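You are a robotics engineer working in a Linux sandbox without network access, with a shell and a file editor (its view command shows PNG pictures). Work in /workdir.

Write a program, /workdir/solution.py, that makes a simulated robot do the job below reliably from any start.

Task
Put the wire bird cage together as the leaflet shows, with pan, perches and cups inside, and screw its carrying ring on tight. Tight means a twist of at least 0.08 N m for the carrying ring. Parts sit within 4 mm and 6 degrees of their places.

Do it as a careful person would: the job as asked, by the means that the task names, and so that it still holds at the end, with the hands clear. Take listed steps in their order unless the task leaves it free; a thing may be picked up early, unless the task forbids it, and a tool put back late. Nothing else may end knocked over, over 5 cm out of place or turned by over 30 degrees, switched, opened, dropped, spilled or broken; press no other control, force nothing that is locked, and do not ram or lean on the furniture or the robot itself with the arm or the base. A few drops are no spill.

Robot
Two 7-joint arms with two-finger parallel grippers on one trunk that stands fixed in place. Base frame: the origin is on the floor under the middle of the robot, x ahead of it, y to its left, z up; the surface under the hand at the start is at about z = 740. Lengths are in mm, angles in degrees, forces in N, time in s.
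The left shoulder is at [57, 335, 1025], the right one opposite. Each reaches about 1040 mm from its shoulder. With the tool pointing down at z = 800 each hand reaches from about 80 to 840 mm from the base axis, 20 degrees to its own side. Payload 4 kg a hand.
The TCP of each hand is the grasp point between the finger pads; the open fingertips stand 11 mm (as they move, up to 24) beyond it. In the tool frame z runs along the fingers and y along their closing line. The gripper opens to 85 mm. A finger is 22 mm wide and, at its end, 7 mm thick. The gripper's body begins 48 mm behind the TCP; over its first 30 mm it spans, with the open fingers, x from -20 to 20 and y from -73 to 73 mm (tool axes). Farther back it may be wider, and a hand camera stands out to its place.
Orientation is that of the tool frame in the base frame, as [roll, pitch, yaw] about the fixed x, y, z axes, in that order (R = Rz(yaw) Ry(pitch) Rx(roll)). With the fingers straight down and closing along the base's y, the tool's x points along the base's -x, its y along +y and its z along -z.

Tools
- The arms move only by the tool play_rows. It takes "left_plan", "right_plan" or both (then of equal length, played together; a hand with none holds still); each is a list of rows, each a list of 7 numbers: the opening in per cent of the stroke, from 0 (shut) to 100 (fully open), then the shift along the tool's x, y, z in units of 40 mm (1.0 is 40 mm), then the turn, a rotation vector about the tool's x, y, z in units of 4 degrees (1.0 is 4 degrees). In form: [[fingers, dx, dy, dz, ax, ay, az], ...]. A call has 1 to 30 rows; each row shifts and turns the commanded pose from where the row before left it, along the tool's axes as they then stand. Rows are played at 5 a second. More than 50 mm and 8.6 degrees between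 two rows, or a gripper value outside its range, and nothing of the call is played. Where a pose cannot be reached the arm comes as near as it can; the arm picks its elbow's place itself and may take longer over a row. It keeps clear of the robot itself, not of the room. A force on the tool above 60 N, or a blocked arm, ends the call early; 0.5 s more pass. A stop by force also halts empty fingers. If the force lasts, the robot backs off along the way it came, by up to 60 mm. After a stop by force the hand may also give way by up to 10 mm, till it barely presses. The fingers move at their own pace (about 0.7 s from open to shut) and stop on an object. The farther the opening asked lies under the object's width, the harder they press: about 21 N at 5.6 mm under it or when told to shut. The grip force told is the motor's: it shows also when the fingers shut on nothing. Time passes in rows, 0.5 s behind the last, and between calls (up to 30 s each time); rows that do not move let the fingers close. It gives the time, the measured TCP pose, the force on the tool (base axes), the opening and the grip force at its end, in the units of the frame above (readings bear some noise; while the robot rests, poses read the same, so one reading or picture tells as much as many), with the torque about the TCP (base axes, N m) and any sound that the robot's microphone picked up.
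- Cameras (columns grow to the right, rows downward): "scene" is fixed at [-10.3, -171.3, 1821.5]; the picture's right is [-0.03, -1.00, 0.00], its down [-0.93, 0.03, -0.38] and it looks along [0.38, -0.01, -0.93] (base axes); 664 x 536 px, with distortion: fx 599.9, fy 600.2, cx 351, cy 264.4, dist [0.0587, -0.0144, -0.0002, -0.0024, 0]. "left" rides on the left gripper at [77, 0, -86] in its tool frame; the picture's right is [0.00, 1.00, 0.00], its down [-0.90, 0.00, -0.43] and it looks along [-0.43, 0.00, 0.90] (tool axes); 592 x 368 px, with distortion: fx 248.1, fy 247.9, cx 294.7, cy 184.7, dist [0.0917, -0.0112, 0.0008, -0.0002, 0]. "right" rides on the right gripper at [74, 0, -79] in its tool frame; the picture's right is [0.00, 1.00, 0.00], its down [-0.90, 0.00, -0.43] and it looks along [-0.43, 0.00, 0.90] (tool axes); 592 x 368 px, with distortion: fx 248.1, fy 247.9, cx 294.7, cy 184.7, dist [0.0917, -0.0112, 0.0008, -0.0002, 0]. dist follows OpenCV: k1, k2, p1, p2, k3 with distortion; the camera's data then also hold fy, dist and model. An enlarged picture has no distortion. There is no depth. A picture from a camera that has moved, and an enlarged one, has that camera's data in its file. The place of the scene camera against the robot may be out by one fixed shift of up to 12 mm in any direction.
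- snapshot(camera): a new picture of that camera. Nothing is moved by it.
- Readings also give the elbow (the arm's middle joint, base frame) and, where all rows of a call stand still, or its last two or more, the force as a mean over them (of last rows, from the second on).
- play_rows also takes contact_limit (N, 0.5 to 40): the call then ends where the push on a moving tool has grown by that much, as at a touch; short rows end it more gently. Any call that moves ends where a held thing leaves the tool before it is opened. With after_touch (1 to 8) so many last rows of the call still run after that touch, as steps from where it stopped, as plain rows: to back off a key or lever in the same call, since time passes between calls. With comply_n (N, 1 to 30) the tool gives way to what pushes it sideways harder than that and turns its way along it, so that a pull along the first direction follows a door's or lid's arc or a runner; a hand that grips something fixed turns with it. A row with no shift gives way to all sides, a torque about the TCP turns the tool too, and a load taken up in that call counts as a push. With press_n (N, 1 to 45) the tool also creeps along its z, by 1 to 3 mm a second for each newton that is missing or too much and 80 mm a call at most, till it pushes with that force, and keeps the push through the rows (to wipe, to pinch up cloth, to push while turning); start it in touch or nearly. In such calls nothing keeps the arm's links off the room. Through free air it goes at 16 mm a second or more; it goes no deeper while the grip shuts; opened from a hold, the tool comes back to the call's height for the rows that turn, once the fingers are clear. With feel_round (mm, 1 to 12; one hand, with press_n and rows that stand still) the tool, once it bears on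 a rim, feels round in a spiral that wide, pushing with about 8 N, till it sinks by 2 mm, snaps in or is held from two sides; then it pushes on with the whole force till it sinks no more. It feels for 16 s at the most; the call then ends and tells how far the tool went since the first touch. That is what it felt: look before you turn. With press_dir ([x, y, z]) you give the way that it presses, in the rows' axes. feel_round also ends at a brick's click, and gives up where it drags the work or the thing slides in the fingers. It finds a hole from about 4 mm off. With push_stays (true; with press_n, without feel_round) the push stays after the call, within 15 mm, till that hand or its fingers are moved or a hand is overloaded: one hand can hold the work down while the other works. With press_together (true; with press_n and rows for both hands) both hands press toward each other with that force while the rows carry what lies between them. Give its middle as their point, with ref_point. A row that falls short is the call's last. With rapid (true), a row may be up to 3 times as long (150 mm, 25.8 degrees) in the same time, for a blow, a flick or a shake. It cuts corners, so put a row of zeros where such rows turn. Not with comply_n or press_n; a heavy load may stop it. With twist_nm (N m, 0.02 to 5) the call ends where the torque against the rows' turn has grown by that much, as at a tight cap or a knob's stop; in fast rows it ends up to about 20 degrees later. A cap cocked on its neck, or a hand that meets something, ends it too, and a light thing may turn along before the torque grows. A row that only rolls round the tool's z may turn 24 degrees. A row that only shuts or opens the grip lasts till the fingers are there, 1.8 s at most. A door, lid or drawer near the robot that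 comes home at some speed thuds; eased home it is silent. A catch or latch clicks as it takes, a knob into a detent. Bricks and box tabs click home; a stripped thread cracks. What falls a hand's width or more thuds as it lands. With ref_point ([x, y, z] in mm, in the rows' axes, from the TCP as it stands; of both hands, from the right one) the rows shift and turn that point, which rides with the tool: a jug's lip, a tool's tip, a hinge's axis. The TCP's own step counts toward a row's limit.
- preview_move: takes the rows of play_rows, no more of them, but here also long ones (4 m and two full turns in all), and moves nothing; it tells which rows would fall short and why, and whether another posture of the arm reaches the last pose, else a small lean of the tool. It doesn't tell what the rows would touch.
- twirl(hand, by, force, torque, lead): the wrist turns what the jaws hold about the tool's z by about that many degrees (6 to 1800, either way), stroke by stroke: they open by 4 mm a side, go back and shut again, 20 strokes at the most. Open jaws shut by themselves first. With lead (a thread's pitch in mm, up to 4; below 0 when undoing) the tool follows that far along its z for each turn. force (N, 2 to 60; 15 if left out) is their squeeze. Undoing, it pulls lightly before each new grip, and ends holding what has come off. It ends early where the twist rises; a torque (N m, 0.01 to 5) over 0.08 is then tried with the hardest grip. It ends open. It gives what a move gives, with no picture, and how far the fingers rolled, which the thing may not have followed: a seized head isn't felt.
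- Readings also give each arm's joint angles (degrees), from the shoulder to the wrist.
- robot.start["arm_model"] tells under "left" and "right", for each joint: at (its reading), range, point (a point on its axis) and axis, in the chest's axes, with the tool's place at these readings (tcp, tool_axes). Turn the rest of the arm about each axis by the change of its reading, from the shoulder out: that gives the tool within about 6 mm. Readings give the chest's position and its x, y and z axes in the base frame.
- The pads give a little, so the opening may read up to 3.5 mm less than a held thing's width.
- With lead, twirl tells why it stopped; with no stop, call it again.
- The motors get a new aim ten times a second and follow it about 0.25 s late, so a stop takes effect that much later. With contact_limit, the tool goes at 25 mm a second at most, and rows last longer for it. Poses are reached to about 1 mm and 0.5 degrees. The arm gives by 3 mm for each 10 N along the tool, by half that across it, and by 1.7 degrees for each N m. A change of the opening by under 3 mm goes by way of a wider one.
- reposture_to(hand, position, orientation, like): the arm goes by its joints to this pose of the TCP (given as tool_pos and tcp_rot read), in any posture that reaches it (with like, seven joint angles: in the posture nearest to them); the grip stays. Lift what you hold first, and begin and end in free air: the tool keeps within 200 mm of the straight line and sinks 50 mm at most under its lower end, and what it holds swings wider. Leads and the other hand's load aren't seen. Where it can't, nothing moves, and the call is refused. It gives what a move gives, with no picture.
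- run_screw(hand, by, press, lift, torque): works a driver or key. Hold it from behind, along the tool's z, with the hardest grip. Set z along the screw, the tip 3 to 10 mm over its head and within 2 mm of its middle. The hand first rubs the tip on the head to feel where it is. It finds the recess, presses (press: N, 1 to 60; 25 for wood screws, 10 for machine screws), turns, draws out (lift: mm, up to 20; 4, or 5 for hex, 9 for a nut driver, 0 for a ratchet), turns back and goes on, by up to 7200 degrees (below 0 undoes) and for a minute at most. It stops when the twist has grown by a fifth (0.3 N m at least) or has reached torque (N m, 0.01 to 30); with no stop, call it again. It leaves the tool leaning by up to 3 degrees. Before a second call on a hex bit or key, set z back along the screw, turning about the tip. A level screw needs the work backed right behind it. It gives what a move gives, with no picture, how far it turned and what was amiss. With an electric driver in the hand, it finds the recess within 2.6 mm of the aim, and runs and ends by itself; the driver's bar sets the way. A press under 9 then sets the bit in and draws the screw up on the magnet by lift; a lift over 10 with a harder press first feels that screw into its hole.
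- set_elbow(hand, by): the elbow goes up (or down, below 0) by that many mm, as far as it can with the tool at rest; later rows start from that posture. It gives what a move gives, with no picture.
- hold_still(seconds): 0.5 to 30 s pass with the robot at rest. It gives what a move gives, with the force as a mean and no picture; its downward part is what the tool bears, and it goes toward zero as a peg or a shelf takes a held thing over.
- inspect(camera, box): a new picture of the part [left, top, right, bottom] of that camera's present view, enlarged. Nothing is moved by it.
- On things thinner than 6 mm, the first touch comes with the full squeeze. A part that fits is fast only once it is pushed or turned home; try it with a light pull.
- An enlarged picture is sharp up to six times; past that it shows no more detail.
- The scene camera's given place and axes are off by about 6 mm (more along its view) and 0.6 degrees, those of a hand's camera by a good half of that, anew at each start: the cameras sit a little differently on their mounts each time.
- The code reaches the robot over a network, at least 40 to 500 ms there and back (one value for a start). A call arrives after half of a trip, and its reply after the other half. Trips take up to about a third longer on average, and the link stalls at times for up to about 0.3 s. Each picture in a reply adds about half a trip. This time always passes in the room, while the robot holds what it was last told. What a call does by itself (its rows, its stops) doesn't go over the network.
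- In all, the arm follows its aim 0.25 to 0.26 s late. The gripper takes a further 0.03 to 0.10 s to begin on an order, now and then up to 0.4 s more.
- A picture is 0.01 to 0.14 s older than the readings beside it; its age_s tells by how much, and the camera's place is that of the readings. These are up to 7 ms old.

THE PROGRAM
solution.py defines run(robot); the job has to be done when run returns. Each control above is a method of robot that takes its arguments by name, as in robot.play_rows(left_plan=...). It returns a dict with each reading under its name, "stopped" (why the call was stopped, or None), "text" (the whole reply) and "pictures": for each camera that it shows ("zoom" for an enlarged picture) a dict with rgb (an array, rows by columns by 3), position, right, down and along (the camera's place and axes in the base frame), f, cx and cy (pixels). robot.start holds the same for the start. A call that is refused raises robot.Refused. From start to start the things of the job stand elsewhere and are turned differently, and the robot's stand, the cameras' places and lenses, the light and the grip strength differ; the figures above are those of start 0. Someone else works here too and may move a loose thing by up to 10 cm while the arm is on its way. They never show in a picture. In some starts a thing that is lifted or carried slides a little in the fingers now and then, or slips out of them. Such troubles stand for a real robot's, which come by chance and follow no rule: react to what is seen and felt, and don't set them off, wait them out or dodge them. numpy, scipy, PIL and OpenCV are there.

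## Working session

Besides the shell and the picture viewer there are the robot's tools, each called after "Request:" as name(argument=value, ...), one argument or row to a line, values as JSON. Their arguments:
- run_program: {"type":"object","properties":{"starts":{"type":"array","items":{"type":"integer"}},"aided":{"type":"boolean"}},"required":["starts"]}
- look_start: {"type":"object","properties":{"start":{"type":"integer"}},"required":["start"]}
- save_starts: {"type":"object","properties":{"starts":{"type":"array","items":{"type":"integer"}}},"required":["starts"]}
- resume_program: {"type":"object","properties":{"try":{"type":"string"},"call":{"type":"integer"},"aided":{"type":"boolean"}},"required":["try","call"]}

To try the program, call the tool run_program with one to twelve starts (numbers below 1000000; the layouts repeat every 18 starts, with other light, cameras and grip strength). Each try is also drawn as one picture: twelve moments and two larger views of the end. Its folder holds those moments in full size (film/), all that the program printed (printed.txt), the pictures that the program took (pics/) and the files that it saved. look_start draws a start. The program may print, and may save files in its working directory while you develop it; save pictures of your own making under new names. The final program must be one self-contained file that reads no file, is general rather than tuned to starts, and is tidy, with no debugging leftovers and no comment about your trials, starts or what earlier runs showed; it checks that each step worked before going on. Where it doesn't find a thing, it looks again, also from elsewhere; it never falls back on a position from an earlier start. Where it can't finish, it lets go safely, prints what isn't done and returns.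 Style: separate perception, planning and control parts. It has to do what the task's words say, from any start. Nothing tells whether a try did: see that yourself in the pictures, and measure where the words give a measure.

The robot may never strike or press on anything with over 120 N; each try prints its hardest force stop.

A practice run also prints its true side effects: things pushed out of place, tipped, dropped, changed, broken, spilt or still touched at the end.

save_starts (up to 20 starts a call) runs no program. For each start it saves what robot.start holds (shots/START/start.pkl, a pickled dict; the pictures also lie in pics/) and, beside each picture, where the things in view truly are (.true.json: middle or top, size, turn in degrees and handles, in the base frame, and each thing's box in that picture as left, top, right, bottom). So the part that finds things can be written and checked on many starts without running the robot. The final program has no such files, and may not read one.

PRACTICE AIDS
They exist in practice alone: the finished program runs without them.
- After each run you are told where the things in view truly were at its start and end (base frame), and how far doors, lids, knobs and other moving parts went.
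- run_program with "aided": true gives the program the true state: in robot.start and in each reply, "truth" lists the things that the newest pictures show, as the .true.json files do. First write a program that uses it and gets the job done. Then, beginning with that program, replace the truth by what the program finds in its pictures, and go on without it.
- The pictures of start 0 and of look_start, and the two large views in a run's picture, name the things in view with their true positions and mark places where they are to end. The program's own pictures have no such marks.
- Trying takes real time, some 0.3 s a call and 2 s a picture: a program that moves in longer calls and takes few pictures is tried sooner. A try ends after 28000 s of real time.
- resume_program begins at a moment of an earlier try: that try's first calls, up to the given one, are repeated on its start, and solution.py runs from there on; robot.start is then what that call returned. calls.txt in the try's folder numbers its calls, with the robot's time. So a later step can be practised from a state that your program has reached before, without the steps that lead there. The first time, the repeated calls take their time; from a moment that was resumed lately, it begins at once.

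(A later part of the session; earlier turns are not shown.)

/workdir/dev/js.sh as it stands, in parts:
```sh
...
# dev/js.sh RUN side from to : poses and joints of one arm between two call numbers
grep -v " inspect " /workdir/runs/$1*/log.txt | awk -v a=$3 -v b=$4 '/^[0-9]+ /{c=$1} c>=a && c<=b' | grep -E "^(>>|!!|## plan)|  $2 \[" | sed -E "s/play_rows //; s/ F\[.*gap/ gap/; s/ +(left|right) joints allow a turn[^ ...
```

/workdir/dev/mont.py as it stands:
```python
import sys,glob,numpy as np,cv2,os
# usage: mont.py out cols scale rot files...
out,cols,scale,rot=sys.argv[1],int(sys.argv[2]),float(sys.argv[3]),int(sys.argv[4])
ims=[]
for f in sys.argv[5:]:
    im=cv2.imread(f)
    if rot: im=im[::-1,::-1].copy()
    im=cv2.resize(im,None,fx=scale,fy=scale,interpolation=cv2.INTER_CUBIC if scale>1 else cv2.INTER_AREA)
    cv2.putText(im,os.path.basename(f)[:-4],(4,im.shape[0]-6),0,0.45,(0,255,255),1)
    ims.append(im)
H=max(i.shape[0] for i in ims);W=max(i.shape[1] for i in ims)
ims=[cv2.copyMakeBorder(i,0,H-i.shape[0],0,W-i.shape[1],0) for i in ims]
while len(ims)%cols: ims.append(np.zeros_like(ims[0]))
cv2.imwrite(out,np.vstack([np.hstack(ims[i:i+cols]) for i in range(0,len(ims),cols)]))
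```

```bash
cd /workdir; cat dev/hooks.py; for s in 54 55 56 57 59 61 62 65; do echo "=== $s"; grep -E "^(!!|## (plan|stuck|landed|check|stroke))" runs/026_start$s/log.txt | cut -c1-150 | grep -E "^!!|stroke" ; done
```

```text
# ---- development hooks (never part of the final program)
import os, pickle, time
np.set_printoptions(precision=2, suppress=True, linewidth=200)
_log = open("log.txt", "w", buffering=1)
_count = {"view": 0, "fit": 0, "call": 0}
SHAPE_NAMES = {id(v): k for k, v in list(globals().items()) if isinstance(v, Shape)}
def log(*a): _log.write(" ".join(map(str, a)) + "\n")
def say(*a): print(*a); log("##", *a)
class Spy:
    def __init__(s, robot):
        s.robot, s.start, s.Refused, s.last = robot, robot.start, robot.Refused, robot.start
        s.truth = {}
        s.note(robot.start)
    def note(s, r):
        if r.get("truth"): s.seen = r["truth"]
    def __getattr__(s, name):
        def call(**k):
            _count["call"] += 1
            try: r = getattr(s.robot, name)(**k)
            except s.Refused as e:
                log(_count["call"], name, "REFUSED", e); raise
            s.note(r)
            if "right_tool_pos" in r: s.last = r
            sides = [h for h in ("left", "right") if f"{h}_plan" in k or k.get("hand") == h]
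            short = {a: (len(b) if a.endswith("_plan") else b) for a, b in k.items()}
            extra = ""
            for h in sides:
                if f"{h}_tool_pos" in r:
                    extra += f" {h[0]} {r[h+'_tool_pos']} {r[h+'_tcp_rot']} F{r[h+'_wrist_force']} M{r[h+'_moment']} gap {r[h+'_finger_gap']} J{[round(j) for j in r[h+'_joint angles']]}"
            notes = [l for l in r["text"].split("\n") if l.strip() and not l.startswith(("time_s", "left_", "right_", "chest"))] if name not in ("inspect", "snapshot") else []
            log(_count["call"], r.get("time_s", ""), name, short, extra, "STOP " + str(r["stopped"]) if r.get("stopped") else "", " | ".join(notes)[:400])
            return r
        return call
_look, _locate = Arm.look, locate
def _spy_look(self, *a, **k):
    v = _look(self, *a, **k)
    v.name = f"v{_count['view']:03d}_c{_count['call']}{self.side[0]}"; _count["view"] += 1
    v.tool = self.pose
    return v
Arm.look = _spy_look
def dump_view(v):
    os.makedirs("views", exist_ok=True)
    name = getattr(v, "name", "x")
    if not os.path.exists(f"views/{name}.pkl"):
        hands = [(p, [g for g in range(90) if hand_shape(g) is sh][0]) for p, sh in v.screens]
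        pickle.dump(dict(png=cv2.imencode(".png", v.rgb)[1], f=v.focal, cx=v.centre[0] + .5, cy=v.centre[1] + .5, pose=v.pose, hands=hands, tool=getattr(v, "tool", None)), open(f"views/{name}.pkl", "wb"))
    return name
def locate(views, shape, guess, play, others=()):
    fit = _locate(views, shape, guess, play, others)
    n = _count["fit"]; _count["fit"] += 1
    what = SHAPE_NAMES.get(id(shape), "?")
    os.makedirs("fits", exist_ok=True)
    log(f"  fit {n} {what} q={fit.quality:.2f} n={sum(map(len, fit.traces))} {pstr(fit.pose)} moved {to_twist(inverse(guess) @ fit.pose)} {[getattr(v,'name','') for v in views]}")
    ims = [overlay(v, [(shape, fit.pose)], text=f"{n} {what} q{fit.quality:.2f} {getattr(v,'name','')}") for v in views]
    H = max(i.shape[0] for i in ims)
    cv2.imwrite(f"fits/{n:03d}_{what}.jpg", np.hstack([cv2.copyMakeBorder(i, 0, H - i.shape[0], 0, 0, 0) for i in ims]), [cv2.IMWRITE_JPEG_QUALITY, 88])
    pickle.dump(dict(views=[dump_view(v) for v in views], shape=what, guess=guess, play=play, pose=fit.pose, q=fit.quality, others=[(p, SHAPE_NAMES.get(id(sh))) for p, sh in others]), open(f"fits/{n:03d}.pkl", "wb"))
    return fit
=== 54
## stroke 5.9 [-0.3  0.8  6.8] [-0.43  0.21  0.  ] 4.0
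## stroke 5.3 [-1.8 -0.2  3.5] [0.02 0.07 0.05] 3.9
## stroke 5.0 [-1.8  0.4  6.4] [-0.02  0.08 -0.01] 4.0
## stroke 4.39 [-2.3  0.3  4.4] [ 0.03  0.05 -0.04] 3.9
## stroke 3.59 [-3.6 -0.8  4.6] [-0.01  0.04  0.  ] 4.2
## stroke 2.96 [-1.8  0.3  3.8] [ 0.11 -0.15  0.02] 4.2
## stroke 2.32 [-4.3 -1.3  5.2] [ 0.16 -0.23  0.03] 4.0
## stroke 1.93 [ 0.2 -2.4  3.4] [ 0.03 -0.23  0.02] 4.1
## stroke 1.19 [-2.4 -1.7  4.4] [0.02 0.03 0.01] 4.2
## stroke 0.66 [-1.  -1.2  4.9] [ 0.11 -0.14  0.01] 3.8
## stroke 0.03 [-2.2 -1.5  4.2] [ 0.11 -0.13  0.01] 4.0
## stroke -0.41 [-1.5 -1.8  4.3] [ 0.21 -0.11  0.36] 4.4
=== 55
!! Setback: the pan does not sit in its place.
!! Setback: there is no free way for the right hand.
## stroke 5.1 [ 0.  -0.2  4.4] [-0.08  0.08  0.01] 3.9
## stroke 4.6 [-0.9 -2.7  3.1] [-0.01  0.06 -0.03] 3.9
## stroke 4.1 [-1.2  0.7  5.8] [ 0.04 -0.04  0.01] 4.2
## stroke 3.41 [-1.9 -2.6  2.7] [ 0.2  -0.1   0.02] 3.9
## stroke 2.92 [2.1 2.  5.1] [ 0.11 -0.06  0.  ] 4.1
## stroke 2.62 [-1.4 -1.1  5.2] [ 0.1  -0.09  0.05] 4.1
## stroke 2.14 [-0.8  2.   5. ] [ 0.13 -0.06  0.02] 3.9
## stroke 1.54 [-0.6 -0.7  4.7] [0.04 0.03 0.02] 4.0
## stroke 0.75 [-2.7 -0.8  4.1] [ 0.1  -0.07 -0.03] 3.8
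## stroke 0.05 [ 0.7 -1.5  4.9] [-0.08 -0.07  0.01] 4.2
## stroke -0.34 [-0.3  0.4  3.7] [-0.03  0.11  0.06] 4.2
## stroke -0.74 [ 0.5 -1.7  4.2] [-0.02  0.09  0.5 ] 4.2
=== 56
!! Setback: the right hand ended 86 mm and 5 degrees short: None.
!! Setback: the base is not where it was.
!! Setback: the right hand ended 116 mm and 10 degrees short: None.
!! Setback: the right hand ended 116 mm and 10 degrees short: None.
!! Setback: the right hand ended 116 mm and 10 degrees short: None.
!! Setback: the right hand ended 114 mm and 10 degrees short: None.
!! Setback: the right hand ended 113 mm and 10 degrees short: None.
!! Setback: the right hand ended 113 mm and 11 degrees short: None.
!! Setback: the right hand ended 113 mm and 11 degrees short: None.
!! Setback: the right hand ended 112 mm and 11 degrees short: None.
!! Giving up because the right hand ended 112 mm and 11 degrees short: None. Not fitted: door wall, ringed wall, long wall, long wall, perch, perch, r
=== 57
!! Setback: the perch does not go in.
!! Setback: the perch does not go in.
!! Setback: the perch does not go in.
## stroke 4.25 [0.6 3.6 3.8] [-0.17 -0.11  0.02] 3.9
## stroke 3.64 [-0.1 -1.2  5.8] [-0.05  0.08  0.02] 4.0
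## stroke 3.14 [-0.2  0.6  4.3] [0.25 0.09 0.01] 4.0
## stroke 2.64 [-1.9 -2.2  4.8] [-0.02  0.04 -0.01] 4.0
## stroke 2.24 [1.1 3.8 3.7] [0.   0.08 0.  ] 3.8
## stroke 1.64 [-3.1  0.   4.2] [-0.17  0.12 -0.01] 4.0
## stroke 1.04 [-1.   3.5  4.3] [ 0.16 -0.02  0.  ] 4.0
## stroke 0.24 [-0.3  0.3  4.4] [ 0.   -0.04  0.01] 3.9
## stroke -0.47 [-1.3  2.3  4.9] [-0.03  0.06 -0.02] 4.0
## stroke -0.67 [-1.4 -0.1  4.1] [ 0.04  0.   -0.01] 4.0
## stroke -1.07 [-0.7  0.   3.6] [-0.05  0.05 -0.02] 3.9
## stroke -1.67 [ 0.1 -0.8  4.2] [-0.04  0.08  0.53] 4.6
=== 59
!! Setback: the right hand ended 77 mm and 63 degrees short: None.
!! Setback: the left hand ended 52 mm and 32 degrees short: None.
!! Setback: no hand can take the perch to its place.
!! Setback: no hand can take the perch to its place.
!! Setback: no hand can take the perch to its place.
!! Setback: no hand can take the perch to its place.
!! Setback: no hand can take the perch to its place.
!! Setback: no hand can take the perch to its place.
!! Setback: no hand can take the perch to its place.
!! Setback: no hand can take the perch to its place.
!! Setback: no hand can take the perch to its place.
!! Giving up because no hand can take the perch to its place. Not fitted: perch, roof, cup, cup, carrying ring.
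=== 61
!! Setback: the base is not where it was.
!! Setback: the right hand ended 66 mm and 26 degrees short: None.
!! Setback: the perch does not go in.
!! Setback: the perch does not go in.
!! Setback: the perch does not go in.
!! Setback: the perch does not go in.
!! Setback: the perch does not go in.
!! Setback: there is no free way for the left hand.
!! Setback: the perch does not go in.
!! Setback: the perch does not go in.
!! Setback: the perch does not go in.
!! Setback: the perch does not go in.
!! Giving up because the perch does not go in. Not fitted: perch, roof, cup, cup, carrying ring.
=== 62
!! Setback: the right hand ended 423 mm and 116 degrees short: None.
!! Setback: the roof has slipped out of the fingers.
!! Setback: the right hand ended 94 mm and 19 degrees short: None.
!! Setback: the right hand ended 132 mm and 158 degrees short: None.
## stroke 5.32 [-2.   0.9  4.4] [0.1  0.06 0.01] 4.1
## stroke 4.12 [0.  0.  3.5] [0.01 0.01 0.03] 4.0
## stroke 3.45 [0.4 0.7 6.7] [-0.11 -0.04  0.04] 4.1
## stroke 2.98 [-2.  -0.4  3.6] [-0.04  0.06  0.01] 3.9
## stroke 2.43 [-3.7  0.5  3.3] [ 0.14 -0.04 -0.03] 3.9
## stroke 1.86 [-1.   0.7  3.6] [-0.01 -0.01  0.  ] 4.1
## stroke 1.29 [-2.1 -1.4  6.9] [-0.04  0.02 -0.02] 3.8
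## stroke 0.39 [ 0.8 -0.7  3.5] [0.   0.   0.04] 4.3
## stroke -0.18 [-2.9  1.6  4.2] [-0.07  0.04  0.03] 4.2
## stroke -0.56 [-2.1 -1.   5.8] [-0.11 -0.17  0.01] 4.1
## stroke -0.93 [-1.6  0.1  6. ] [-0.05  0.06  0.01] 4.0
## stroke -1.42 [-0.9 -0.1  6.4] [-0.16  0.07  0.39] 4.3
=== 65
!! Setback: the carrying ring has slipped out of the fingers.
## stroke 6.0 [-0.3  0.2  5.8] [-0.05  0.11  0.02] 3.8
## stroke 5.5 [-1.3 -0.9  2.6] [-0.02  0.03  0.06] 4.1
## stroke 4.9 [-2.7  0.5  3.4] [-0.03  0.05 -0.01] 4.1
## stroke 4.2 [ 2.1 -0.8  4.7] [-0.02 -0.05 -0.02] 4.3
## stroke 3.29 [-0.9  1.   4.3] [-0.03  0.05  0.02] 3.8
## stroke 2.79 [-0.2  0.   6.3] [-0.02  0.09  0.03] 3.9
## stroke 1.99 [1.5 0.7 4.9] [-0.04  0.08 -0.03] 4.0
## stroke 1.49 [-1.   0.2  3.6] [-0.02  0.09  0.02] 4.1
## stroke 1.09 [0.5 2.9 3.7] [ 0.18  0.03 -0.03] 3.9
## stroke 0.69 [ 0.8 -1.5  5.7] [-0.01  0.09  0.02] 4.0
## stroke 0.29 [0.7 1.1 5.3] [-0.12  0.17 -0.03] 4.0
## stroke -0.44 [ 0.3 -0.4  3.7] [-0.02  0.07  0.23] 3.9
```

```bash
cd /workdir; for s in 56 59 61 62; do echo "=== $s"; grep -v " inspect " runs/026_start$s/log.txt | grep -v "^  fit" | grep -B3 -E "^!!.*short" | head -24 | sed -E "s/play_rows //; s/ F\[.*gap/ gap/; s/ +(left|right) joints allow a turn[^|]*//; s/\.[0-9]([],])/\1/g" | cut -c1-330; done
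```

```text
=== 56
71 233.8 {'left_plan': 30}  l [363, 243, 1042] [173, -5, 72] gap 85.1 J[71, -5, 46, 111, 11, 67, -101]
72 238.2 {'left_plan': 18}  l [399, 470, 1092] [-179, -0, -155] gap 85.1 J[34, 14, 73, 91, -13, 85, -165]
73 240.3 {'right_plan': 6}  r [489, -58, 976] [-179, 2, 86] gap 85.3 J[175, -58, 91, 78, 58, 98, 12]  right hand out of reach, approached as far as the arm can: row 3 (row 3: joint 1 at its end (1 is at the shoulder); short by 15.0 mm and 1.0 degrees) |
!! Setback: the right hand ended 86 mm and 5 degrees short: None.
--
>> recover cpu 157
>> find base cpu 157
75 242.2 {'right_plan': 6}  r [490, -57, 977] [-179, 2, 86] gap 85.3 J[175, -58, 91, 78, 59, 97, 12]  right hand out of reach, approached as far as the arm can: row 1 (row 1: joint 1 at its end (1 is at the shoulder); short by 6.0 mm and 1.0 degrees) |
!! Setback: the right hand ended 116 mm and 10 degrees short: None.
>> recover cpu 158
>> find base cpu 158
76 243.6 {'right_plan': 6}  r [490, -57, 977] [-179, 2, 86] gap 85.3 J[175, -58, 91, 78, 59, 97, 12]  right hand out of reach, approached as far as the arm can: row 1 (row 1: joint 1 at its end (1 is at the shoulder); short by 6.0 mm and 1.0 degrees) |
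!! Setback: the right hand ended 116 mm and 10 degrees short: None.
>> recover cpu 158
>> find base cpu 158
77 244.9 {'right_plan': 6}  r [490, -56, 978] [-179, 2, 86] gap 85.3 J[175, -58, 91, 78, 59, 98, 12]  right hand out of reach, approached as far as the arm can: row 1 (row 1: joint 1 at its end (1 is at the shoulder); short by 6.0 mm and 1.0 degrees) |
!! Setback: the right hand ended 116 mm and 10 degrees short: None.
>> recover cpu 158
>> find base cpu 158
78 246.3 {'right_plan': 6}  r [489, -55, 979] [-179, 2, 86] gap 85.3 J[176, -57, 92, 78, 58, 97, 12]  right hand out of reach, approached as far as the arm can: row 1 (row 1: joint 1 at its end (1 is at the shoulder); short by 5.0 mm and 0.0 degrees) |
!! Setback: the right hand ended 114 mm and 10 degrees short: None.
>> recover cpu 159
>> find base cpu 159
79 247.8 {'right_plan': 5}  r [488, -54, 978] [179, 2, 86] gap 85.3 J[175, -58, 91, 79, 59, 97, 12]  right hand out of reach, approached as far as the arm can: row 1 (row 1: joint 1 at its end (1 is at the shoulder); short by 9.0 mm and 1.0 degrees) |
=== 59
>> set_in cpu 202
111 330.8 {'right_plan': 30}  r [484, -335, 1072] [172, -7, 156] gap 85.3 J[130, -56, 72, 81, 47, 105, 110]
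112 333.5 {'right_plan': 18}  r [439, -405, 1080] [175, 2, -134] gap 85.3 J[123, -62, 57, 88, 54, 117, 175]  right hand out of reach, approached as far as the arm can: row 10 (row 10: joint 6, 7 at its end (1 is at the shoulder); short by 9.0 mm and 8.0 degrees) |
!! Setback: the right hand ended 77 mm and 63 degrees short: None.
--
>> pick cpu 225
187 492.8 {'left_plan': 30}  l [503, 290, 1042] [-168, 10, 137] gap 22.7 J[10, 20, 24, 85, -24, 80, -119]
188 496.4 {'left_plan': 18}  l [426, 426, 1079] [-178, -3, -123] gap 22.7 J[39, 38, 103, 90, -39, 101, -175]  left hand out of reach, approached as far as the arm can: row 13 (row 13: the arm would meet the other arm; short by 3.0 mm and 2.0 degrees) |
!! Setback: the left hand ended 52 mm and 32 degrees short: None.
=== 61
>> set_in cpu 144
152 353.4 {'right_plan': 30}  r [454, -178, 1105] [-176, -10, -116] gap 2.8 J[-11, 48, -97, 72, 54, 118, 175]  right hand out of reach, approached as far as the arm can: row 22 (row 22: joint 6, 7 at its end (1 is at the shoulder); short by 10.0 mm and 4.0 degrees) |
153 354.2 {'right_plan': 1}  r [455, -177, 1099] [-176, -10, -116] gap 2.8 J[-11, 48, -97, 73, 54, 117, 175]
!! Setback: the right hand ended 66 mm and 26 degrees short: None.
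=== 62
240 570.1 {'left_plan': 16}  l [400, 469, 1088] [179, -0, -10] gap 43.5 J[-26, 8, -4, 90, 0, 82, 33]
241 582.5 {'right_plan': 30}  r [363, -297, 978] [153, 3, 88] gap 37.3 J[55, 76, 158, 138, -54, 118, -175]  right hand out of reach, approached as far as the arm can: row 19 (row 19: joint 6, 7 at its end (1 is at the shoulder); short by 12.0 mm and 4.0 degrees) |
242 583.3 {'right_plan': 13}  r [360, -296, 977] [153, 2, 87] gap 37.3 J[54, 76, 158, 138, -53, 117, -176]  right hand out of reach, approached as far as the arm can: row 1 (row 1: joint 6, 7 at its end (1 is at the shoulder); short by 17.0 mm and 6.0 degrees) |
!! Setback: the right hand ended 423 mm and 116 degrees short: None.
--
320 724.9 {'right_plan': 5, 'comply_n': 30.0}  r [436, -706, 826] [-179, 0, -141] gap 4.1 J[-8, 65, 78, 88, -64, 80, -51]
>> screw_on cpu 225
321 729.3 {'right_plan': 20}  r [459, -258, 1025] [-180, -0, 128] gap 4.1 J[54, 66, 123, 95, -59, 118, -176]  right hand out of reach, approached as far as the arm can: row 14 (row 14: joint 6, 7 at its end (1 is at the shoulder); short by 31.0 mm and 6.0 degrees) |
!! Setback: the right hand ended 94 mm and 19 degrees short: None.
--
>> screw_on cpu 226
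322 731.1 {'right_plan': 30}  r [457, -259, 1031] [-179, 0, 128] gap 4.1 J[54, 65, 124, 94, -59, 118, -175]  right hand out of reach, approached as far as the arm can: row 2 (row 2: joint 6, 7 at its end (1 is at the shoulder); short by 15.0 mm and 0.0 degrees) |
323 735.5 {'right_plan': 19}  r [441, -293, 1021] [-179, 0, -92] gap 4.1 J[63, 31, 90, 100, -32, 81, -61]
!! Setback: the right hand ended 132 mm and 158 degrees short: None.
```

```bash
cd /workdir; cat dev/x7.py; cat dev/xcommon.py; ls runs | tail -12; grep -v "^  fit" runs/027*/log.txt | cut -c1-420 | head -60
```

```text
def run(robot):
    robot = Spy(robot); cell = Cell(robot); L, R = cell.arms
    def st(x, y, z, pitch=0, yaw=180): return shift(x, y, z) @ turn(Y, -pitch) @ turn(Z, yaw) @ DOWN
    def prev(arm, goal, turns=0, n=None):
        poses = stride(arm.aim, goal, turns) if n is None else between(arm.aim, goal, np.linspace(0, 1, n + 1)[1:], turns)
        steps = (to_twist(inverse(a) @ b) / [40, 40, 40, 4, 4, 4] for a, b in zip([arm.aim, *poses], poses))
        t0 = time.time(); r = robot.preview_move(**{arm.side + "_plan": [[100, *map(float, s)] for s in steps][:30]})
        log("PREVIEW", round(time.time() - t0, 2), {k: v for k, v in r.items() if k != "pictures"})
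    def go(arm, p):
        try: arm.go(p)
        except Trouble as e: log("TROUBLE", e)
    def elbow(arm, by):
        log("elbow", arm.elbow); arm.call("set_elbow", hand=arm.side, by=by); log("elbow", arm.elbow)
    go(L, st(400, 470, 1090))
    for p in (st(420, -140, 1090), st(490, -140, 1090, 33), st(490, -560, 1090, 33), st(420, -560, 1090), st(442, -642, 950), st(350, -229, 1000), st(312, -103, 1000, 0, 250)): go(R, p)
    prev(R, st(400, -379, 1000)); prev(R, st(490, 60, 1000)); prev(R, st(490, 60, 1000), 0, 3); prev(R, st(490, -300, 1000), 1, 4)
    elbow(R, 40); go(R, st(500, -450, 1090)); elbow(R, 100)
    R.call("reposture_to", hand="right", position=[500, -450, 1090], orientation=[180, 0, 0], like=[-15, 20, 0, 75, 0, 85, 0]); R.aim = R.pose
    go(R, st(500, -100, 950)); elbow(R, -80); elbow(R, 60); go(R, st(400, -600, 950)); elbow(R, 30); elbow(R, 30); elbow(R, -30)
    go(R, st(400, -600, 950, 0, 190))
SHAPES = {"cage base": BASE, "tin pan": PAN, "cage roof": ROOF, "long cage wall": LONG_WALL, "ringed cage wall": RINGED_WALL,
          "cage door wall": DOOR_WALL, "wooden perch": PERCH, "blue feed cup": CUP, "carrying ring": RING}
def from_truth(truth):
    out = []
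    for t in truth:
        n = t["name"]; c = t["centre"]
        if n == "parts board":
            if t["size"][2] > 20: out.append(Thing("rack", RACK, level(c[0], c[1], 740, t["yaw"])))
            continue
        if n == "leaflet": out.append(Thing(n, LEAFLET, level(c[0], c[1], 740, t["yaw"]))); continue
        sh = SHAPES[n]; R = level(*c, t["yaw"])
        if "wall" in n: R = R @ turn(X, -t["tilt"] if t["tilt"] < 45 else 90)
        if n == "wooden perch": R = R @ turn(X, 90)
        if sh is CUP and t["tilt"] > 20: R = R @ turn(X, t["tilt"])
        if sh is RING and t["tilt"] > 20: R = R @ (turn(X, t["tilt"]) if t["tilt"] > 95 else turn(Y, t["tilt"]))
        pose = R @ shift(*-sh.middle)
        if t["tilt"] > 20 and sh in (CUP, RING): pose = shift(z=740 - lowest(sh, pose)) @ pose
        out.append(Thing(n, sh, pose))
    return out
def seed(cell, truth):
    for t in from_truth(truth):
        next(x for x in cell.all(t.shape) if x.pose is None).pose = t.pose
025_start45
025_start46
025_start47
026_start54
026_start55
026_start56
026_start57
026_start59
026_start61
026_start62
026_start65
027_start56
1 2.9 play_rows {'left_plan': 25}  l [472.1, 398.8, 1033.0] [-179.7, 0.3, -111.6] F[0.0, 0.2, 0.1] M[0.02, 0.03, -0.03] gap 85.1 J[34, 64, 122, 92, -60, 117, -175]  left hand out of reach, approached as far as the arm can: row 11 (row 11: joint 6, 7 at its end (1 is at the shoulder); short by 7.0 mm and 8.0 degrees) | left joints allow a turn about the tool's z of: [360.0, 0.0]
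TROUBLE the left hand ended 116 mm and 112 degrees short: None
2 8.7 play_rows {'right_plan': 25}  r [420.2, -139.8, 1091.0] [179.9, 0.0, -0.1] F[0.0, -0.2, 1.6] M[0.03, 0.05, 0.04] gap 85.3 J[44, 13, 22, 84, -5, 84, -23]  right joints allow a turn about the tool's z of: [160.0, -200.0]
3 11.0 play_rows {'right_plan': 7}  r [489.1, -139.0, 1091.0] [-179.8, -32.7, -0.2] F[-0.4, 0.1, 0.2] M[-0.02, -0.01, 0.02] gap 85.3 J[54, 3, 19, 105, 24, 48, -47]  right joints allow a turn about the tool's z of: [130.0, -220.0]
4 14.2 play_rows {'right_plan': 12}  r [489.4, -559.7, 1090.4] [-179.8, -33.0, 0.1] F[0.2, 0.3, -1.1] M[-0.03, -0.02, -0.03] gap 85.3 J[72, -20, 96, 102, 6, 46, 27]  right joints allow a turn about the tool's z of: [230.0, -200.0]
5 16.4 play_rows {'right_plan': 7}  r [420.0, -560.3, 1091.4] [179.9, 0.0, -0.1] F[0.8, -0.7, 0.5] M[0.01, 0.04, 0.03] gap 85.3 J[103, -25, 115, 81, 22, 88, 13]  right joints allow a turn about the tool's z of: [210.0, -190.0]
6 18.6 play_rows {'right_plan': 7}  r [441.0, -641.5, 950.8] [-180.0, 0.1, -0.1] F[0.6, -1.0, 0.7] M[-0.01, 0.03, -0.02] gap 85.3 J[106, -40, 124, 87, 34, 72, 13]  right joints allow a turn about the tool's z of: [210.0, -190.0]
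7 21.9 play_rows {'right_plan': 12}  r [350.0, -229.1, 1000.5] [179.8, 0.0, -0.1] F[0.0, 0.2, 0.9] M[0.0, 0.01, -0.01] gap 85.3 J[126, -6, 104, 114, 7, 65, -25]  right joints allow a turn about the tool's z of: [150.0, -280.0]
8 25.1 play_rows {'right_plan': 12}  r [312.0, -103.3, 1000.8] [179.9, 0.1, 70.1] F[0.2, -0.2, 0.2] M[-0.02, 0.03, 0.01] gap 85.3 J[157, -23, 96, 109, 24, 70, 1]  right joints allow a turn about the tool's z of: [190.0, -220.0]
9  preview_move {'right_plan': 12}   every row is in reach
PREVIEW 0.38 {'stopped': None, 'text': 'every row is in reach', 'every row is in reach': '', 'truth': [{'name': 'cage base', 'centre': [449.0, -84.0, 818.0], 'size': [236.0, 176.0, 156.0], 'yaw': -91.0, 'tilt': 0, 'foot_top_z': [740.0, 896.0]}, {'name': 'tin pan', 'centre': [342.0, -364.0, 758.0], 'size': [181.0, 121.0, 18.0], 'yaw': -85.0, 'tilt': 0, 'foot_top_z': [749.0, 767.0]}, {'name': 'cage roof', 'centre': [57
10  preview_move {'right_plan': 12}   right hand would fall short: row 6, 7, 8, 9, 10, 11, 12 (row 6: joint 1 at its end (1 is at the shoulder); short by 9.0 mm and 2.0 degrees; another posture of the arm reaches the last pose)
PREVIEW 0.55 {'stopped': None, 'text': 'right hand would fall short: row 6, 7, 8, 9, 10, 11, 12 (row 6: joint 1 at its end (1 is at the shoulder); short by 9.0 mm and 2.0 degrees; another posture of the arm reaches the last pose)', 'right hand would fall short': 'row 6, 7, 8, 9, 10, 11, 12 (row 6: joint 1 at its end (1 is at the shoulder); short by 9.0 mm and 2.0 degrees; another posture of the arm reaches the last p
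11  preview_move {'right_plan': 3}   right hand would fall short: row 2, 3 (row 2: joint 1 at its end (1 is at the shoulder); short by 50.0 mm and 15.0 degrees; another posture of the arm reaches the last pose)
PREVIEW 0.5 {'stopped': None, 'text': 'right hand would fall short: row 2, 3 (row 2: joint 1 at its end (1 is at the shoulder); short by 50.0 mm and 15.0 degrees; another posture of the arm reaches the last pose)', 'right hand would fall short': 'row 2, 3 (row 2: joint 1 at its end (1 is at the shoulder); short by 50.0 mm and 15.0 degrees; another posture of the arm reaches the last pose)', 'truth': [{'name': 'cage b
12  preview_move {'right_plan': 4}   right hand would fall short: row 3, 4 (row 3: joint 1, 7 at its end (1 is at the shoulder); short by 59.0 mm and 98.0 degrees; another posture of the arm reaches the last pose)
PREVIEW 1.24 {'stopped': None, 'text': 'right hand would fall short: row 3, 4 (row 3: joint 1, 7 at its end (1 is at the shoulder); short by 59.0 mm and 98.0 degrees; another posture of the arm reaches the last pose)', 'right hand would fall short': 'row 3, 4 (row 3: joint 1, 7 at its end (1 is at the shoulder); short by 59.0 mm and 98.0 degrees; another posture of the arm reaches the last pose)', 'truth': [{'name': 
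elbow [ 210.6 -382.2 1416.6]
13 28.4 set_elbow {'hand': 'right', 'by': 40}  r [312.0, -103.5, 1000.9] [179.9, 0.1, 70.0] F[-0.3, -0.3, 0.9] M[0.03, 0.0, 0.02] gap 85.3 J[171, -10, 125, 109, 9, 66, 20]  
elbow [ 133.3 -326.6 1441.1]
14 31.6 play_rows {'right_plan': 12}  r [500.1, -450.3, 1090.1] [180.0, 0.3, -0.2] F[1.0, -0.8, -1.2] M[-0.02, 0.02, 0.02] gap 85.3 J[136, -23, 140, 75, 15, 88, 5]  right joints allow a turn about the tool's z of: [190.0, -210.0]
elbow [ 188.8 -429.4 1412.8]
15 33.2 set_elbow {'hand': 'right', 'by': 100}  r [500.0, -449.9, 1090.3] [180.0, 0.2, -0.1] F[-0.1, -0.8, -0.2] M[0.0, -0.02, -0.02] gap 85.3 J[146, -21, 156, 75, 8, 86, 11]  right hand out of reach, approached as far as the arm can: row 1
elbow [ 188.3 -396.7 1420.5]
16 41.6 reposture_to {'hand': 'right', 'position': [500, -450, 1090], 'orientation': [180, 0, 0], 'like': [-15, 20, 0, 75, 0, 85, 0]}  r [499.8, -449.8, 1090.1] [179.7, 0.1, -0.2] F[0.9, -0.1, -0.2] M[0.0, 0.03, -0.01] gap 85.3 J[-20, 20, -7, 74, 3, 86, 13]  
17 44.5 play_rows {'right_plan': 11}  r [500.0, -98.9, 951.9] [179.9, 0.0, 0.1] F[0.6, 0.6, 0.6] M[-0.01, 0.01, 0.03] gap 85.3 J[19, 31, -13, 84, 7, 66, -34]  right joints allow a turn about the tool's z of: [200.0, -250.0]
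elbow [ 265.1 -263.2 1388.6]
18 47.4 set_elbow {'hand': 'right', 'by': -80}  r [500.1, -99.2, 952.0] [-179.8, -0.2, 0.1] F[0.2, -0.6, 0.0] M[-0.01, 0.02, 0.02] gap 85.3 J[-8, 48, -70, 83, 45, 80, -64]  
elbow [ 367.2 -378.8 1307.1]
elbow [ 367.2 -378.8 1307.1]
19 49.4 set_elbow {'hand': 'right', 'by': 60}  r [500.1, -99.0, 952.2] [-179.8, -0.2, 0.1] F[-0.4, 0.0, 0.9] M[0.01, -0.02, -0.01] gap 85.3 J[2, 37, -44, 83, 26, 70, -49]  
elbow [ 311.1 -330.6 1362. ]
20 53.1 play_rows {'right_plan': 14}  r [400.0, -600.3, 948.8] [-179.7, -0.2, 0.1] F[0.8, -0.2, 1.0] M[0.01, 0.02, 0.02] gap 85.3 J[-69, 30, -46, 96, 23, 64, 17]  right joints allow a turn about the tool's z of: [280.0, -200.0]
elbow [ 124.5 -524.3 1392. ]
21 54.9 set_elbow {'hand': 'right', 'by': 30}  r [400.0, -600.4, 948.8] [-179.7, -0.1, 0.2] F[0.4, -0.3, -0.4] M[-0.01, 0.01, -0.02] gap 85.3 J[-56, 25, -25, 96, 11, 61, 28]  
elbow [ 150.9 -480.2 1409.5]
elbow [ 150.9 -480.2 1409.5]
22 56.6 set_elbow {'hand': 'right', 'by': 30}  r [400.0, -600.5, 948.8] [-179.7, -0.2, 0.2] F[0.2, 0.2, 0.0] M[0.01, -0.01, -0.02] gap 85.3 J[-44, 23, -8, 97, 3, 61, 36]  right hand out of reach, approached as far as the arm can: row 1
elbow [ 172.1 -446.2 1413.3]
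elbow [ 172.1 -446.2 1413.3]
23 59.0 set_elbow {'hand': 'right', 'by': -30}  r [400.0, -600.4, 949.0] [-179.7, -0.2, 0.2] F[-0.2, 0.0, 0.4] M[0.01, 0.05, -0.04] gap 85.3 J[-72, 31, -50, 96, 26, 65, 15]  
elbow [ 119.9 -533.6 1383.6]
24 60.6 play_rows {'right_plan': 4}  r [400.3, -600.3, 948.9] [-179.7, -0.2, 10.3] F[-0.1, 0.5, -0.3] M[0.01, -0.02, -0.02] gap 85.3 J[-73, 32, -52, 96, 27, 66, 24]  right joints allow a turn about the tool's z of: [290.0, -190.0]
```

```bash
cd /workdir; for s in 57 61; do echo "=== $s"; grep -v " inspect " runs/026_start$s/log.txt | awk '/## plan perch/{p=1} /## plan cup/{p=0} p' | grep -E "^(##|!!|  fit)|STOP" | sed -E "s/play_rows //; s/\.[0-9]([],])/\1/g; s/ J\[.*STOP/ STOP/; s/\{.*\}//; s/\['v[0-9]+_//" | cut -c1-170 | head -52; done
```

```text
=== 57
## plan perch right grip 0 cost 2.06 from [350.64  65.55 766.86] yaw -89.07 lean 89.82 to [ 40.   0. 105.] yaw 180.00 lean 90.00
  fit 89 PERCH q=0.93 n=188 [351.95  65.97 763.57] yaw -89.20 lean 90.73 moved [-0.7  -3.23 -1.33  0.9  -0.14  0.1 ] c186r']
  fit 90 PERCH q=0.79 n=136 [ 435.82 -157.23  924.26] yaw -164.22 lean 89.84 moved [-0.4   1.66  0.27 -0.22 -0.37 -0.  ] c193r']
  fit 91 BASE q=0.75 n=600 [ 395.63 -168.5   741.95] yaw 15.93 lean 0.25 moved [-0.8   0.2  -0.12 -0.21  0.05  0.12] c194r']
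## landed [-0.31  0.26  0.05 -0.01 -0.24 -0.17] [-0.5  0.2  4]
  fit 92 BASE q=0.73 n=600 [ 395.93 -168.13  741.32] yaw 15.85 lean 0.29 moved [ 0.39  0.27 -0.63  0.13 -0.21 -0.08] c201r']
  fit 93 PERCH q=0.90 n=312 [ 433.39 -156.03  846.83] yaw -164.24 lean 90.81 moved [ 0.16  0.32  1.19  0.69 -0.09 -0.  ] c200r', 'v074_c201r']
## check perch 0.9 [ 0.16  0.32  1.19  0.69 -0.09 -0.  ]
## DONE call 201 t 486.6 real 1002
## plan perch right grip 0 cost 2.43 from [351.35  22.59 766.82] yaw -89.06 lean 89.86 to [-40.   0. 105.] yaw 180.00 lean 90.00
  fit 94 PERCH q=0.95 n=187 [352.03  22.95 763.35] yaw -89.26 lean 90.67 moved [-0.77 -3.41 -0.69  0.79 -0.19  0.05] c203r']
  fit 95 PERCH q=0.83 n=143 [ 356.48 -175.39  925.02] yaw -164.38 lean 87.33 moved [-0.27  0.7   3.45 -2.96 -0.29 -0.01] c210r']
  fit 96 BASE q=0.73 n=600 [ 396.06 -168.93  741.9 ] yaw 15.93 lean 0.44 moved [-0.08 -0.81  0.57 -0.13 -0.09  0.08] c211r']
214 513.8   r [358, -181, 904] [179, 3, 106] F[0, 0, 0] M[-0.01, 0.05, 0] gap 9.7 STOP stopped in row 5 (right hand): the force on the tool changed by as much as was aske
## landed [-1.63 41.98  0.39  0.88  0.02 -0.27] [0.8 0.2 2]
## stuck [-1.63 41.98  0.39  0.88  0.02 -0.27]
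  fit 97 PERCH q=0.84 n=147 [ 356.85 -176.11  911.55] yaw -164.09 lean 96.09 moved [-0.05  0.33  3.04  5.46 -0.04 -0.02] c217r']
  fit 98 BASE q=0.68 n=600 [ 395.96 -168.44  741.3 ] yaw 16.06 lean 0.47 moved [ 0.03  0.5  -0.6   0.01 -0.04  0.13] c218r']
220 521.9   r [358, -185, 906] [179, -2, 106] F[0, -0, -0] M[0.03, 0, 0] gap 9.7 STOP stopped in row 4 (right hand): the force on the tool changed by as much as was asked
## landed [-1.11 49.21 -0.06  0.45 -0.2  -0.03] [-0.6 -0.3  4. ]
## stuck [-1.11 49.21 -0.06  0.45 -0.2  -0.03]
  fit 99 PERCH q=0.79 n=138 [ 356.69 -180.58  912.31] yaw -164.08 lean 91.38 moved [-0.04  1.03 -1.15  1.09 -0.04 -0.  ] c223r']
  fit 100 BASE q=0.71 n=600 [ 395.71 -168.45  741.49] yaw 16.00 lean 0.38 moved [-0.24  0.06  0.2   0.1   0.05 -0.06] c224r']
226 529.6   r [359, -184, 905] [179, -3, 106] F[0, -0, -0] M[-0.03, 0.02, 0.01] gap 9.7 STOP stopped in row 4 (right hand): the force on the tool changed by as much as wa
## landed [-1.8  47.72 -0.66  0.63 -0.08  0.03] [-0.6 -0.1  3]
## stuck [-1.8  47.72 -0.66  0.63 -0.08  0.03]
!! Setback: the perch does not go in.
  fit 101 PERCH q=0.78 n=139 [ 356.19 -177.28  922.64] yaw -164.11 lean 90.42 moved [ 0.05 -1.68  1.84  0.15 -0.03  0.  ] c232r']
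  fit 102 BASE q=0.77 n=600 [ 395.15 -167.79  740.99] yaw 15.98 lean 0.28 moved [-0.36  0.79 -0.5   0.28  0.1  -0.02] c233r']
235 542.5   r [358, -186, 902] [179, -3, 106] F[0, 0, -0] M[-0.02, 0.04, 0] gap 9.7 STOP stopped in row 5 (right hand): the force on the tool changed by as much as was as
## landed [-0.97 45.16 -0.52  1.06 -0.19 -0.08] [-0.8 -0.5  3]
## stuck [-0.97 45.16 -0.52  1.06 -0.19 -0.08]
  fit 103 PERCH q=0.80 n=131 [ 357.1  -181.89  910.24] yaw -164.17 lean 91.56 moved [ 0.03 -0.41 -2.29  1.14 -0.05 -0.  ] c238r']
  fit 104 BASE q=0.72 n=600 [ 396.02 -167.87  741.9 ] yaw 15.98 lean 0.32 moved [ 0.82 -0.32  0.91  0.01 -0.04 -0.  ] c239r']
242 551.9   r [357, -185, 902] [179, -5, 106] F[-0, -0, 0] M[0.01, 0.02, -0.02] gap 9.7 STOP stopped in row 5 (right hand): the force on the tool changed by as much as wa
## landed [ 0.14 44.35 -0.41  0.51 -0.25  0.07] [ 0.4 -0.2  3]
## stuck [ 0.14 44.35 -0.41  0.51 -0.25  0.07]
  fit 105 PERCH q=0.76 n=131 [ 357.36 -182.27  911.61] yaw -164.21 lean 91.02 moved [-0.09 -0.18 -2.8   1.16  0.05 -0.01] c245r']
  fit 106 BASE q=0.71 n=600 [ 395.96 -168.07  741.87] yaw 15.91 lean 0.33 moved [-0.12 -0.17 -0.04  0.03  0.01 -0.07] c246r']
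248 560.1   r [357, -182, 902] [179, -6, 106] F[0, 0, 0] M[0.02, -0.02, 0.02] gap 9.7 STOP stopped in row 5 (right hand): the force on the tool changed by as much as was 
## landed [-0.24 42.58 -0.25  0.5  -0.13  0.05] [-0.4 -0.2  2]
## stuck [-0.24 42.58 -0.25  0.5  -0.13  0.05]
!! Setback: the perch does not go in.
  fit 107 PERCH q=0.81 n=123 [ 357.05 -181.59  925.12] yaw -164.18 lean 90.83 moved [ 0.09  0.76 -2.06  0.9  -0.07  0.  ] c253r']
  fit 108 BASE q=0.75 n=600 [ 395.6  -167.88  741.08] yaw 16.02 lean 0.29 moved [-0.3   0.28 -0.78 -0.03  0.02  0.11] c254r']
256 573.4   r [357, -180, 859] [179, -7, 106] F[0, 0, 0] M[0.03, 0, -0.02] gap 9.7 STOP stopped in row 11 (right hand): the force on the tool changed by as much as was as
  fit 109 PERCH q=0.77 n=128 [ 357.57 -179.36  849.69] yaw -163.25 lean 90.01 moved [-0.2   0.74 -0.25  0.59  0.36 -0.05] c258r']
  fit 110 BASE q=0.72 n=600 [ 395.79 -167.79  741.54] yaw 15.94 lean 0.43 moved [ 0.21  0.03  0.45  0.13 -0.08 -0.08] c259r']
## landed [-0.7   3.39 -0.11  0.28  0.81 -0.02] [-0.3 -0.5  2]
## stuck [-0.7   3.39 -0.11  0.28  0.81 -0.02]
  fit 111 PERCH q=0.92 n=116 [ 356.54 -176.82  910.75] yaw -163.02 lean 88.81 moved [-0.2  -1.12  2.97 -1.6   0.32 -0.04] c261r']
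  fit 112 BASE q=0.78 n=600 [ 395.72 -168.24  741.92] yaw 15.96 lean 0.31 moved [-0.19 -0.4   0.38 -0.1   0.08  0.02] c262r']
=== 61
## plan perch right grip 0 cost 1.16 from [353.46  64.19 766.38] yaw -95.08 lean 89.82 to [ 40.   0. 105.] yaw 180.00 lean 90.00
  fit 88 PERCH q=0.93 n=188 [353.73  64.01 765.73] yaw -95.18 lean 89.62 moved [ 0.15 -0.65 -0.29 -0.21 -0.1   0.09] c176r']
  fit 89 PERCH q=0.79 n=126 [ 401.68 -233.95  924.9 ] yaw 179.65 lean 92.29 moved [-0.81  1.27 -0.3   2.27 -0.27  0.  ] c183r']
  fit 90 BASE q=0.68 n=600 [ 361.34 -234.52  741.67] yaw -0.24 lean 0.17 moved [ 0.37 -0.87  0.61 -0.06 -0.09 -0.01] c184r']
187 436.0   r [400, -234, 855] [-179, -1, 89] F[-0, -0, 0] M[0.02, 0.03, 0.02] gap 9.5 STOP stopped in row 11 (right hand): the force on the tool changed by as much as wa
## landed [ 0.2   1.79 -0.08  0.42 -0.21 -0.05] [-0.7  0.   5]
  fit 91 BASE q=0.64 n=600 [ 361.63 -234.89  741.44] yaw -0.30 lean 0.39 moved [ 0.29 -0.36 -0.23 -0.14 -0.19 -0.06] c192r']
  fit 92 PERCH q=0.97 n=310 [ 400.86 -233.64  846.38] yaw 179.64 lean 90.16 moved [ 0.32 -0.23  0.9  -0.14 -0.06 -0.02] c191r', 'v069_c192r']
## check perch 0.97 [ 0.32 -0.23  0.9  -0.14 -0.06 -0.02]
## DONE call 192 t 441.7 real 968
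## plan perch right grip 0 cost 1.83 from [349.27  21.42 766.19] yaw -95.07 lean 89.87 to [-40.   0. 105.] yaw 180.00 lean 90.00
  fit 93 PERCH q=0.90 n=188 [349.81  21.61 766.01] yaw -95.13 lean 89.29 moved [-0.24 -0.17 -0.51 -0.59 -0.06  0.06] c194r']
  fit 94 PERCH q=0.76 n=133 [ 321.84 -230.75  924.39] yaw 179.28 lean 88.78 moved [-0.67  0.22  2.44 -1.32 -0.27 -0.01] c201r']
  fit 95 BASE q=0.65 n=600 [ 360.32 -234.85  740.65] yaw -0.19 lean 0.25 moved [-1.31  0.04 -0.78  0.05  0.3   0.12] c202r']
204 463.6   r [321, -237, 899] [179, 2, 89] F[0, 0, -0] M[0.02, 0.04, 0.01] gap 9.5 STOP stopped in row 5 (right hand): the force on the tool changed by as much as was as
## landed [-0.55 41.39 -0.88  1.14  0.07 -0.12] [-0.1 -0.5  3]
## stuck [-0.55 41.39 -0.88  1.14  0.07 -0.12]
  fit 96 PERCH q=0.89 n=122 [ 320.99 -232.28  908.13] yaw 179.96 lean 93.99 moved [-0.17 -2.72  3.09  3.01  0.18  0.  ] c207r']
  fit 97 BASE q=0.61 n=600 [ 360.03 -235.24  741.6 ] yaw -0.20 lean 0.43 moved [-0.29 -0.4   0.94 -0.14  0.12 -0.01] c208r']
210 470.4   r [320, -240, 898] [179, -0, 89] F[-0, 0, -0] M[0.02, -0.02, 0] gap 9.5 STOP stopped in row 6 (right hand): the force on the tool changed by as much as was as
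## landed [-0.99 38.8  -0.34  0.7   0.26 -0.04] [-0.3 -0.6  4]
## stuck [-0.99 38.8  -0.34  0.7   0.26 -0.04]
  fit 98 PERCH q=0.91 n=118 [ 321.13 -233.24  910.02] yaw -179.54 lean 89.96 moved [-0.28 -1.71  1.5  -0.73  0.5  -0.01] c213r']
  fit 99 BASE q=0.63 n=600 [ 360.35 -234.69  741.42] yaw -0.27 lean 0.26 moved [ 0.32  0.56 -0.17  0.23  0.03 -0.07] c214r']
216 476.9   r [320, -241, 895] [179, -0, 89] F[0, 0, -0] M[0.07, 0.04, 0] gap 9.5 STOP stopped in row 6 (right hand): the force on the tool changed by as much as was aske
## landed [-0.67 33.91 -0.59  0.21 -0.07  0.02] [-0.3  0.7  3]
## stuck [-0.67 33.91 -0.59  0.21 -0.07  0.02]
!! Setback: the perch does not go in.
  fit 100 PERCH q=0.81 n=125 [ 319.9  -232.02  924.01] yaw 179.73 lean 88.84 moved [ 0.02 -2.32  2.42 -1.12 -0.03 -0.01] c221r']
  fit 101 BASE q=0.61 n=600 [ 360.23 -234.23  741.4 ] yaw -0.20 lean 0.28 moved [-0.12  0.45 -0.02  0.17  0.07  0.07] c222r']
224 486.8   r [319, -244, 891] [180, 0, 89] F[0, -1, -0] M[-0.03, -0.02, -0.02] gap 9.5 STOP stopped in row 8 (right hand): the force on the tool changed by as much as wa
## landed [-0.04 27.66 -0.74  0.36 -0.18 -0.05] [-1.2  0.4  3]
## stuck [-0.04 27.66 -0.74  0.36 -0.18 -0.05]
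  fit 102 PERCH q=0.81 n=120 [ 320.68 -231.62  909.97] yaw 179.60 lean 92.16 moved [-0.06 -1.25  2.87  2.21 -0.03  0.02] c227r']
  fit 103 BASE q=0.65 n=600 [ 360.41 -234.53  741.62] yaw -0.27 lean 0.28 moved [ 0.18 -0.29  0.22  0.    0.   -0.08] c228r']
230 494.0   r [320, -247, 891] [-179, -1, 89] F[-0, -0, -0] M[0, 0.02, 0.02] gap 9.5 STOP stopped in row 8 (right hand): the force on the tool changed by as much as was a
## landed [-0.21 26.46 -0.86  0.38 -0.12  0.05] [-0.7 -0.6  4]
## stuck [-0.21 26.46 -0.86  0.38 -0.12  0.05]
  fit 104 PERCH q=0.73 n=122 [ 321.24 -233.13  911.72] yaw 179.72 lean 91.72 moved [-0.01 -0.37  2.58  1.86  0.    0.02] c233r']
  fit 105 BASE q=0.53 n=600 [ 360.18 -234.92  741.68] yaw -0.13 lean 0.27 moved [-0.22 -0.39  0.06 -0.18 -0.06  0.14] c234r']
237 502.0   r [320, -250, 890] [-179, -3, 89] F[0, -0, 0] M[0, -0.01, -0.02] gap 9.5 STOP stopped in row 8 (right hand): the force on the tool changed by as much as was a
## landed [-0.28 26.67 -0.1   0.57 -0.14  0.12] [-0.7  0.   3]
## stuck [-0.28 26.67 -0.1   0.57 -0.14  0.12]
!! Setback: the perch does not go in.
  fit 106 PERCH q=0.65 n=120 [ 319.41 -235.17  925.34] yaw 179.73 lean 91.57 moved [ 0.06  0.12 -0.41  1.65 -0.09  0.02] c242r']
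  fit 107 BASE q=0.52 n=600 [ 360.32 -234.64  741.82] yaw -0.11 lean 0.21 moved [ 0.13  0.28  0.14  0.02 -0.06  0.02] c243r']
245 512.2   r [320, -250, 889] [-180, -4, 89] F[0, 0, 0] M[0, 0, 0] gap 9.5 STOP stopped in row 8 (right hand): the force on the tool changed by as much as was asked; the
## landed [-0.09 25.74  0.19  0.64  0.25  0.18] [0.4 0.4 3]
## stuck [-0.09 25.74  0.19  0.64  0.25  0.18]
  fit 108 PERCH q=0.72 n=120 [ 320.2  -233.92  912.01] yaw -179.82 lean 92.28 moved [-0.04 -0.4   0.39  1.71  0.04  0.01] c248r']
  fit 109 BASE q=0.55 n=600 [ 359.93 -235.28  741.43] yaw -0.14 lean 0.41 moved [-0.39 -0.64 -0.38 -0.24  0.03 -0.03] c249r']
251 519.4   r [320, -251, 889] [-180, -6, 89] F[0, 0, -0] M[0.03, 0.06, 0.03] gap 9.5 STOP stopped in row 8 (right hand): the force on the tool changed by as much as was 
```

```bash
cd /workdir; python3 dev/mont.py view/a.png 3 0.9 0 runs/026_start61/fits/089_PERCH.jpg runs/026_start61/fits/094_PERCH.jpg runs/026_start61/fits/098_PERCH.jpg runs/026_start57/fits/090_PERCH.jpg runs/026_start57/fits/095_PERCH.jpg runs/026_start57/fits/096_BASE.jpg
```

```text
(no output)
```

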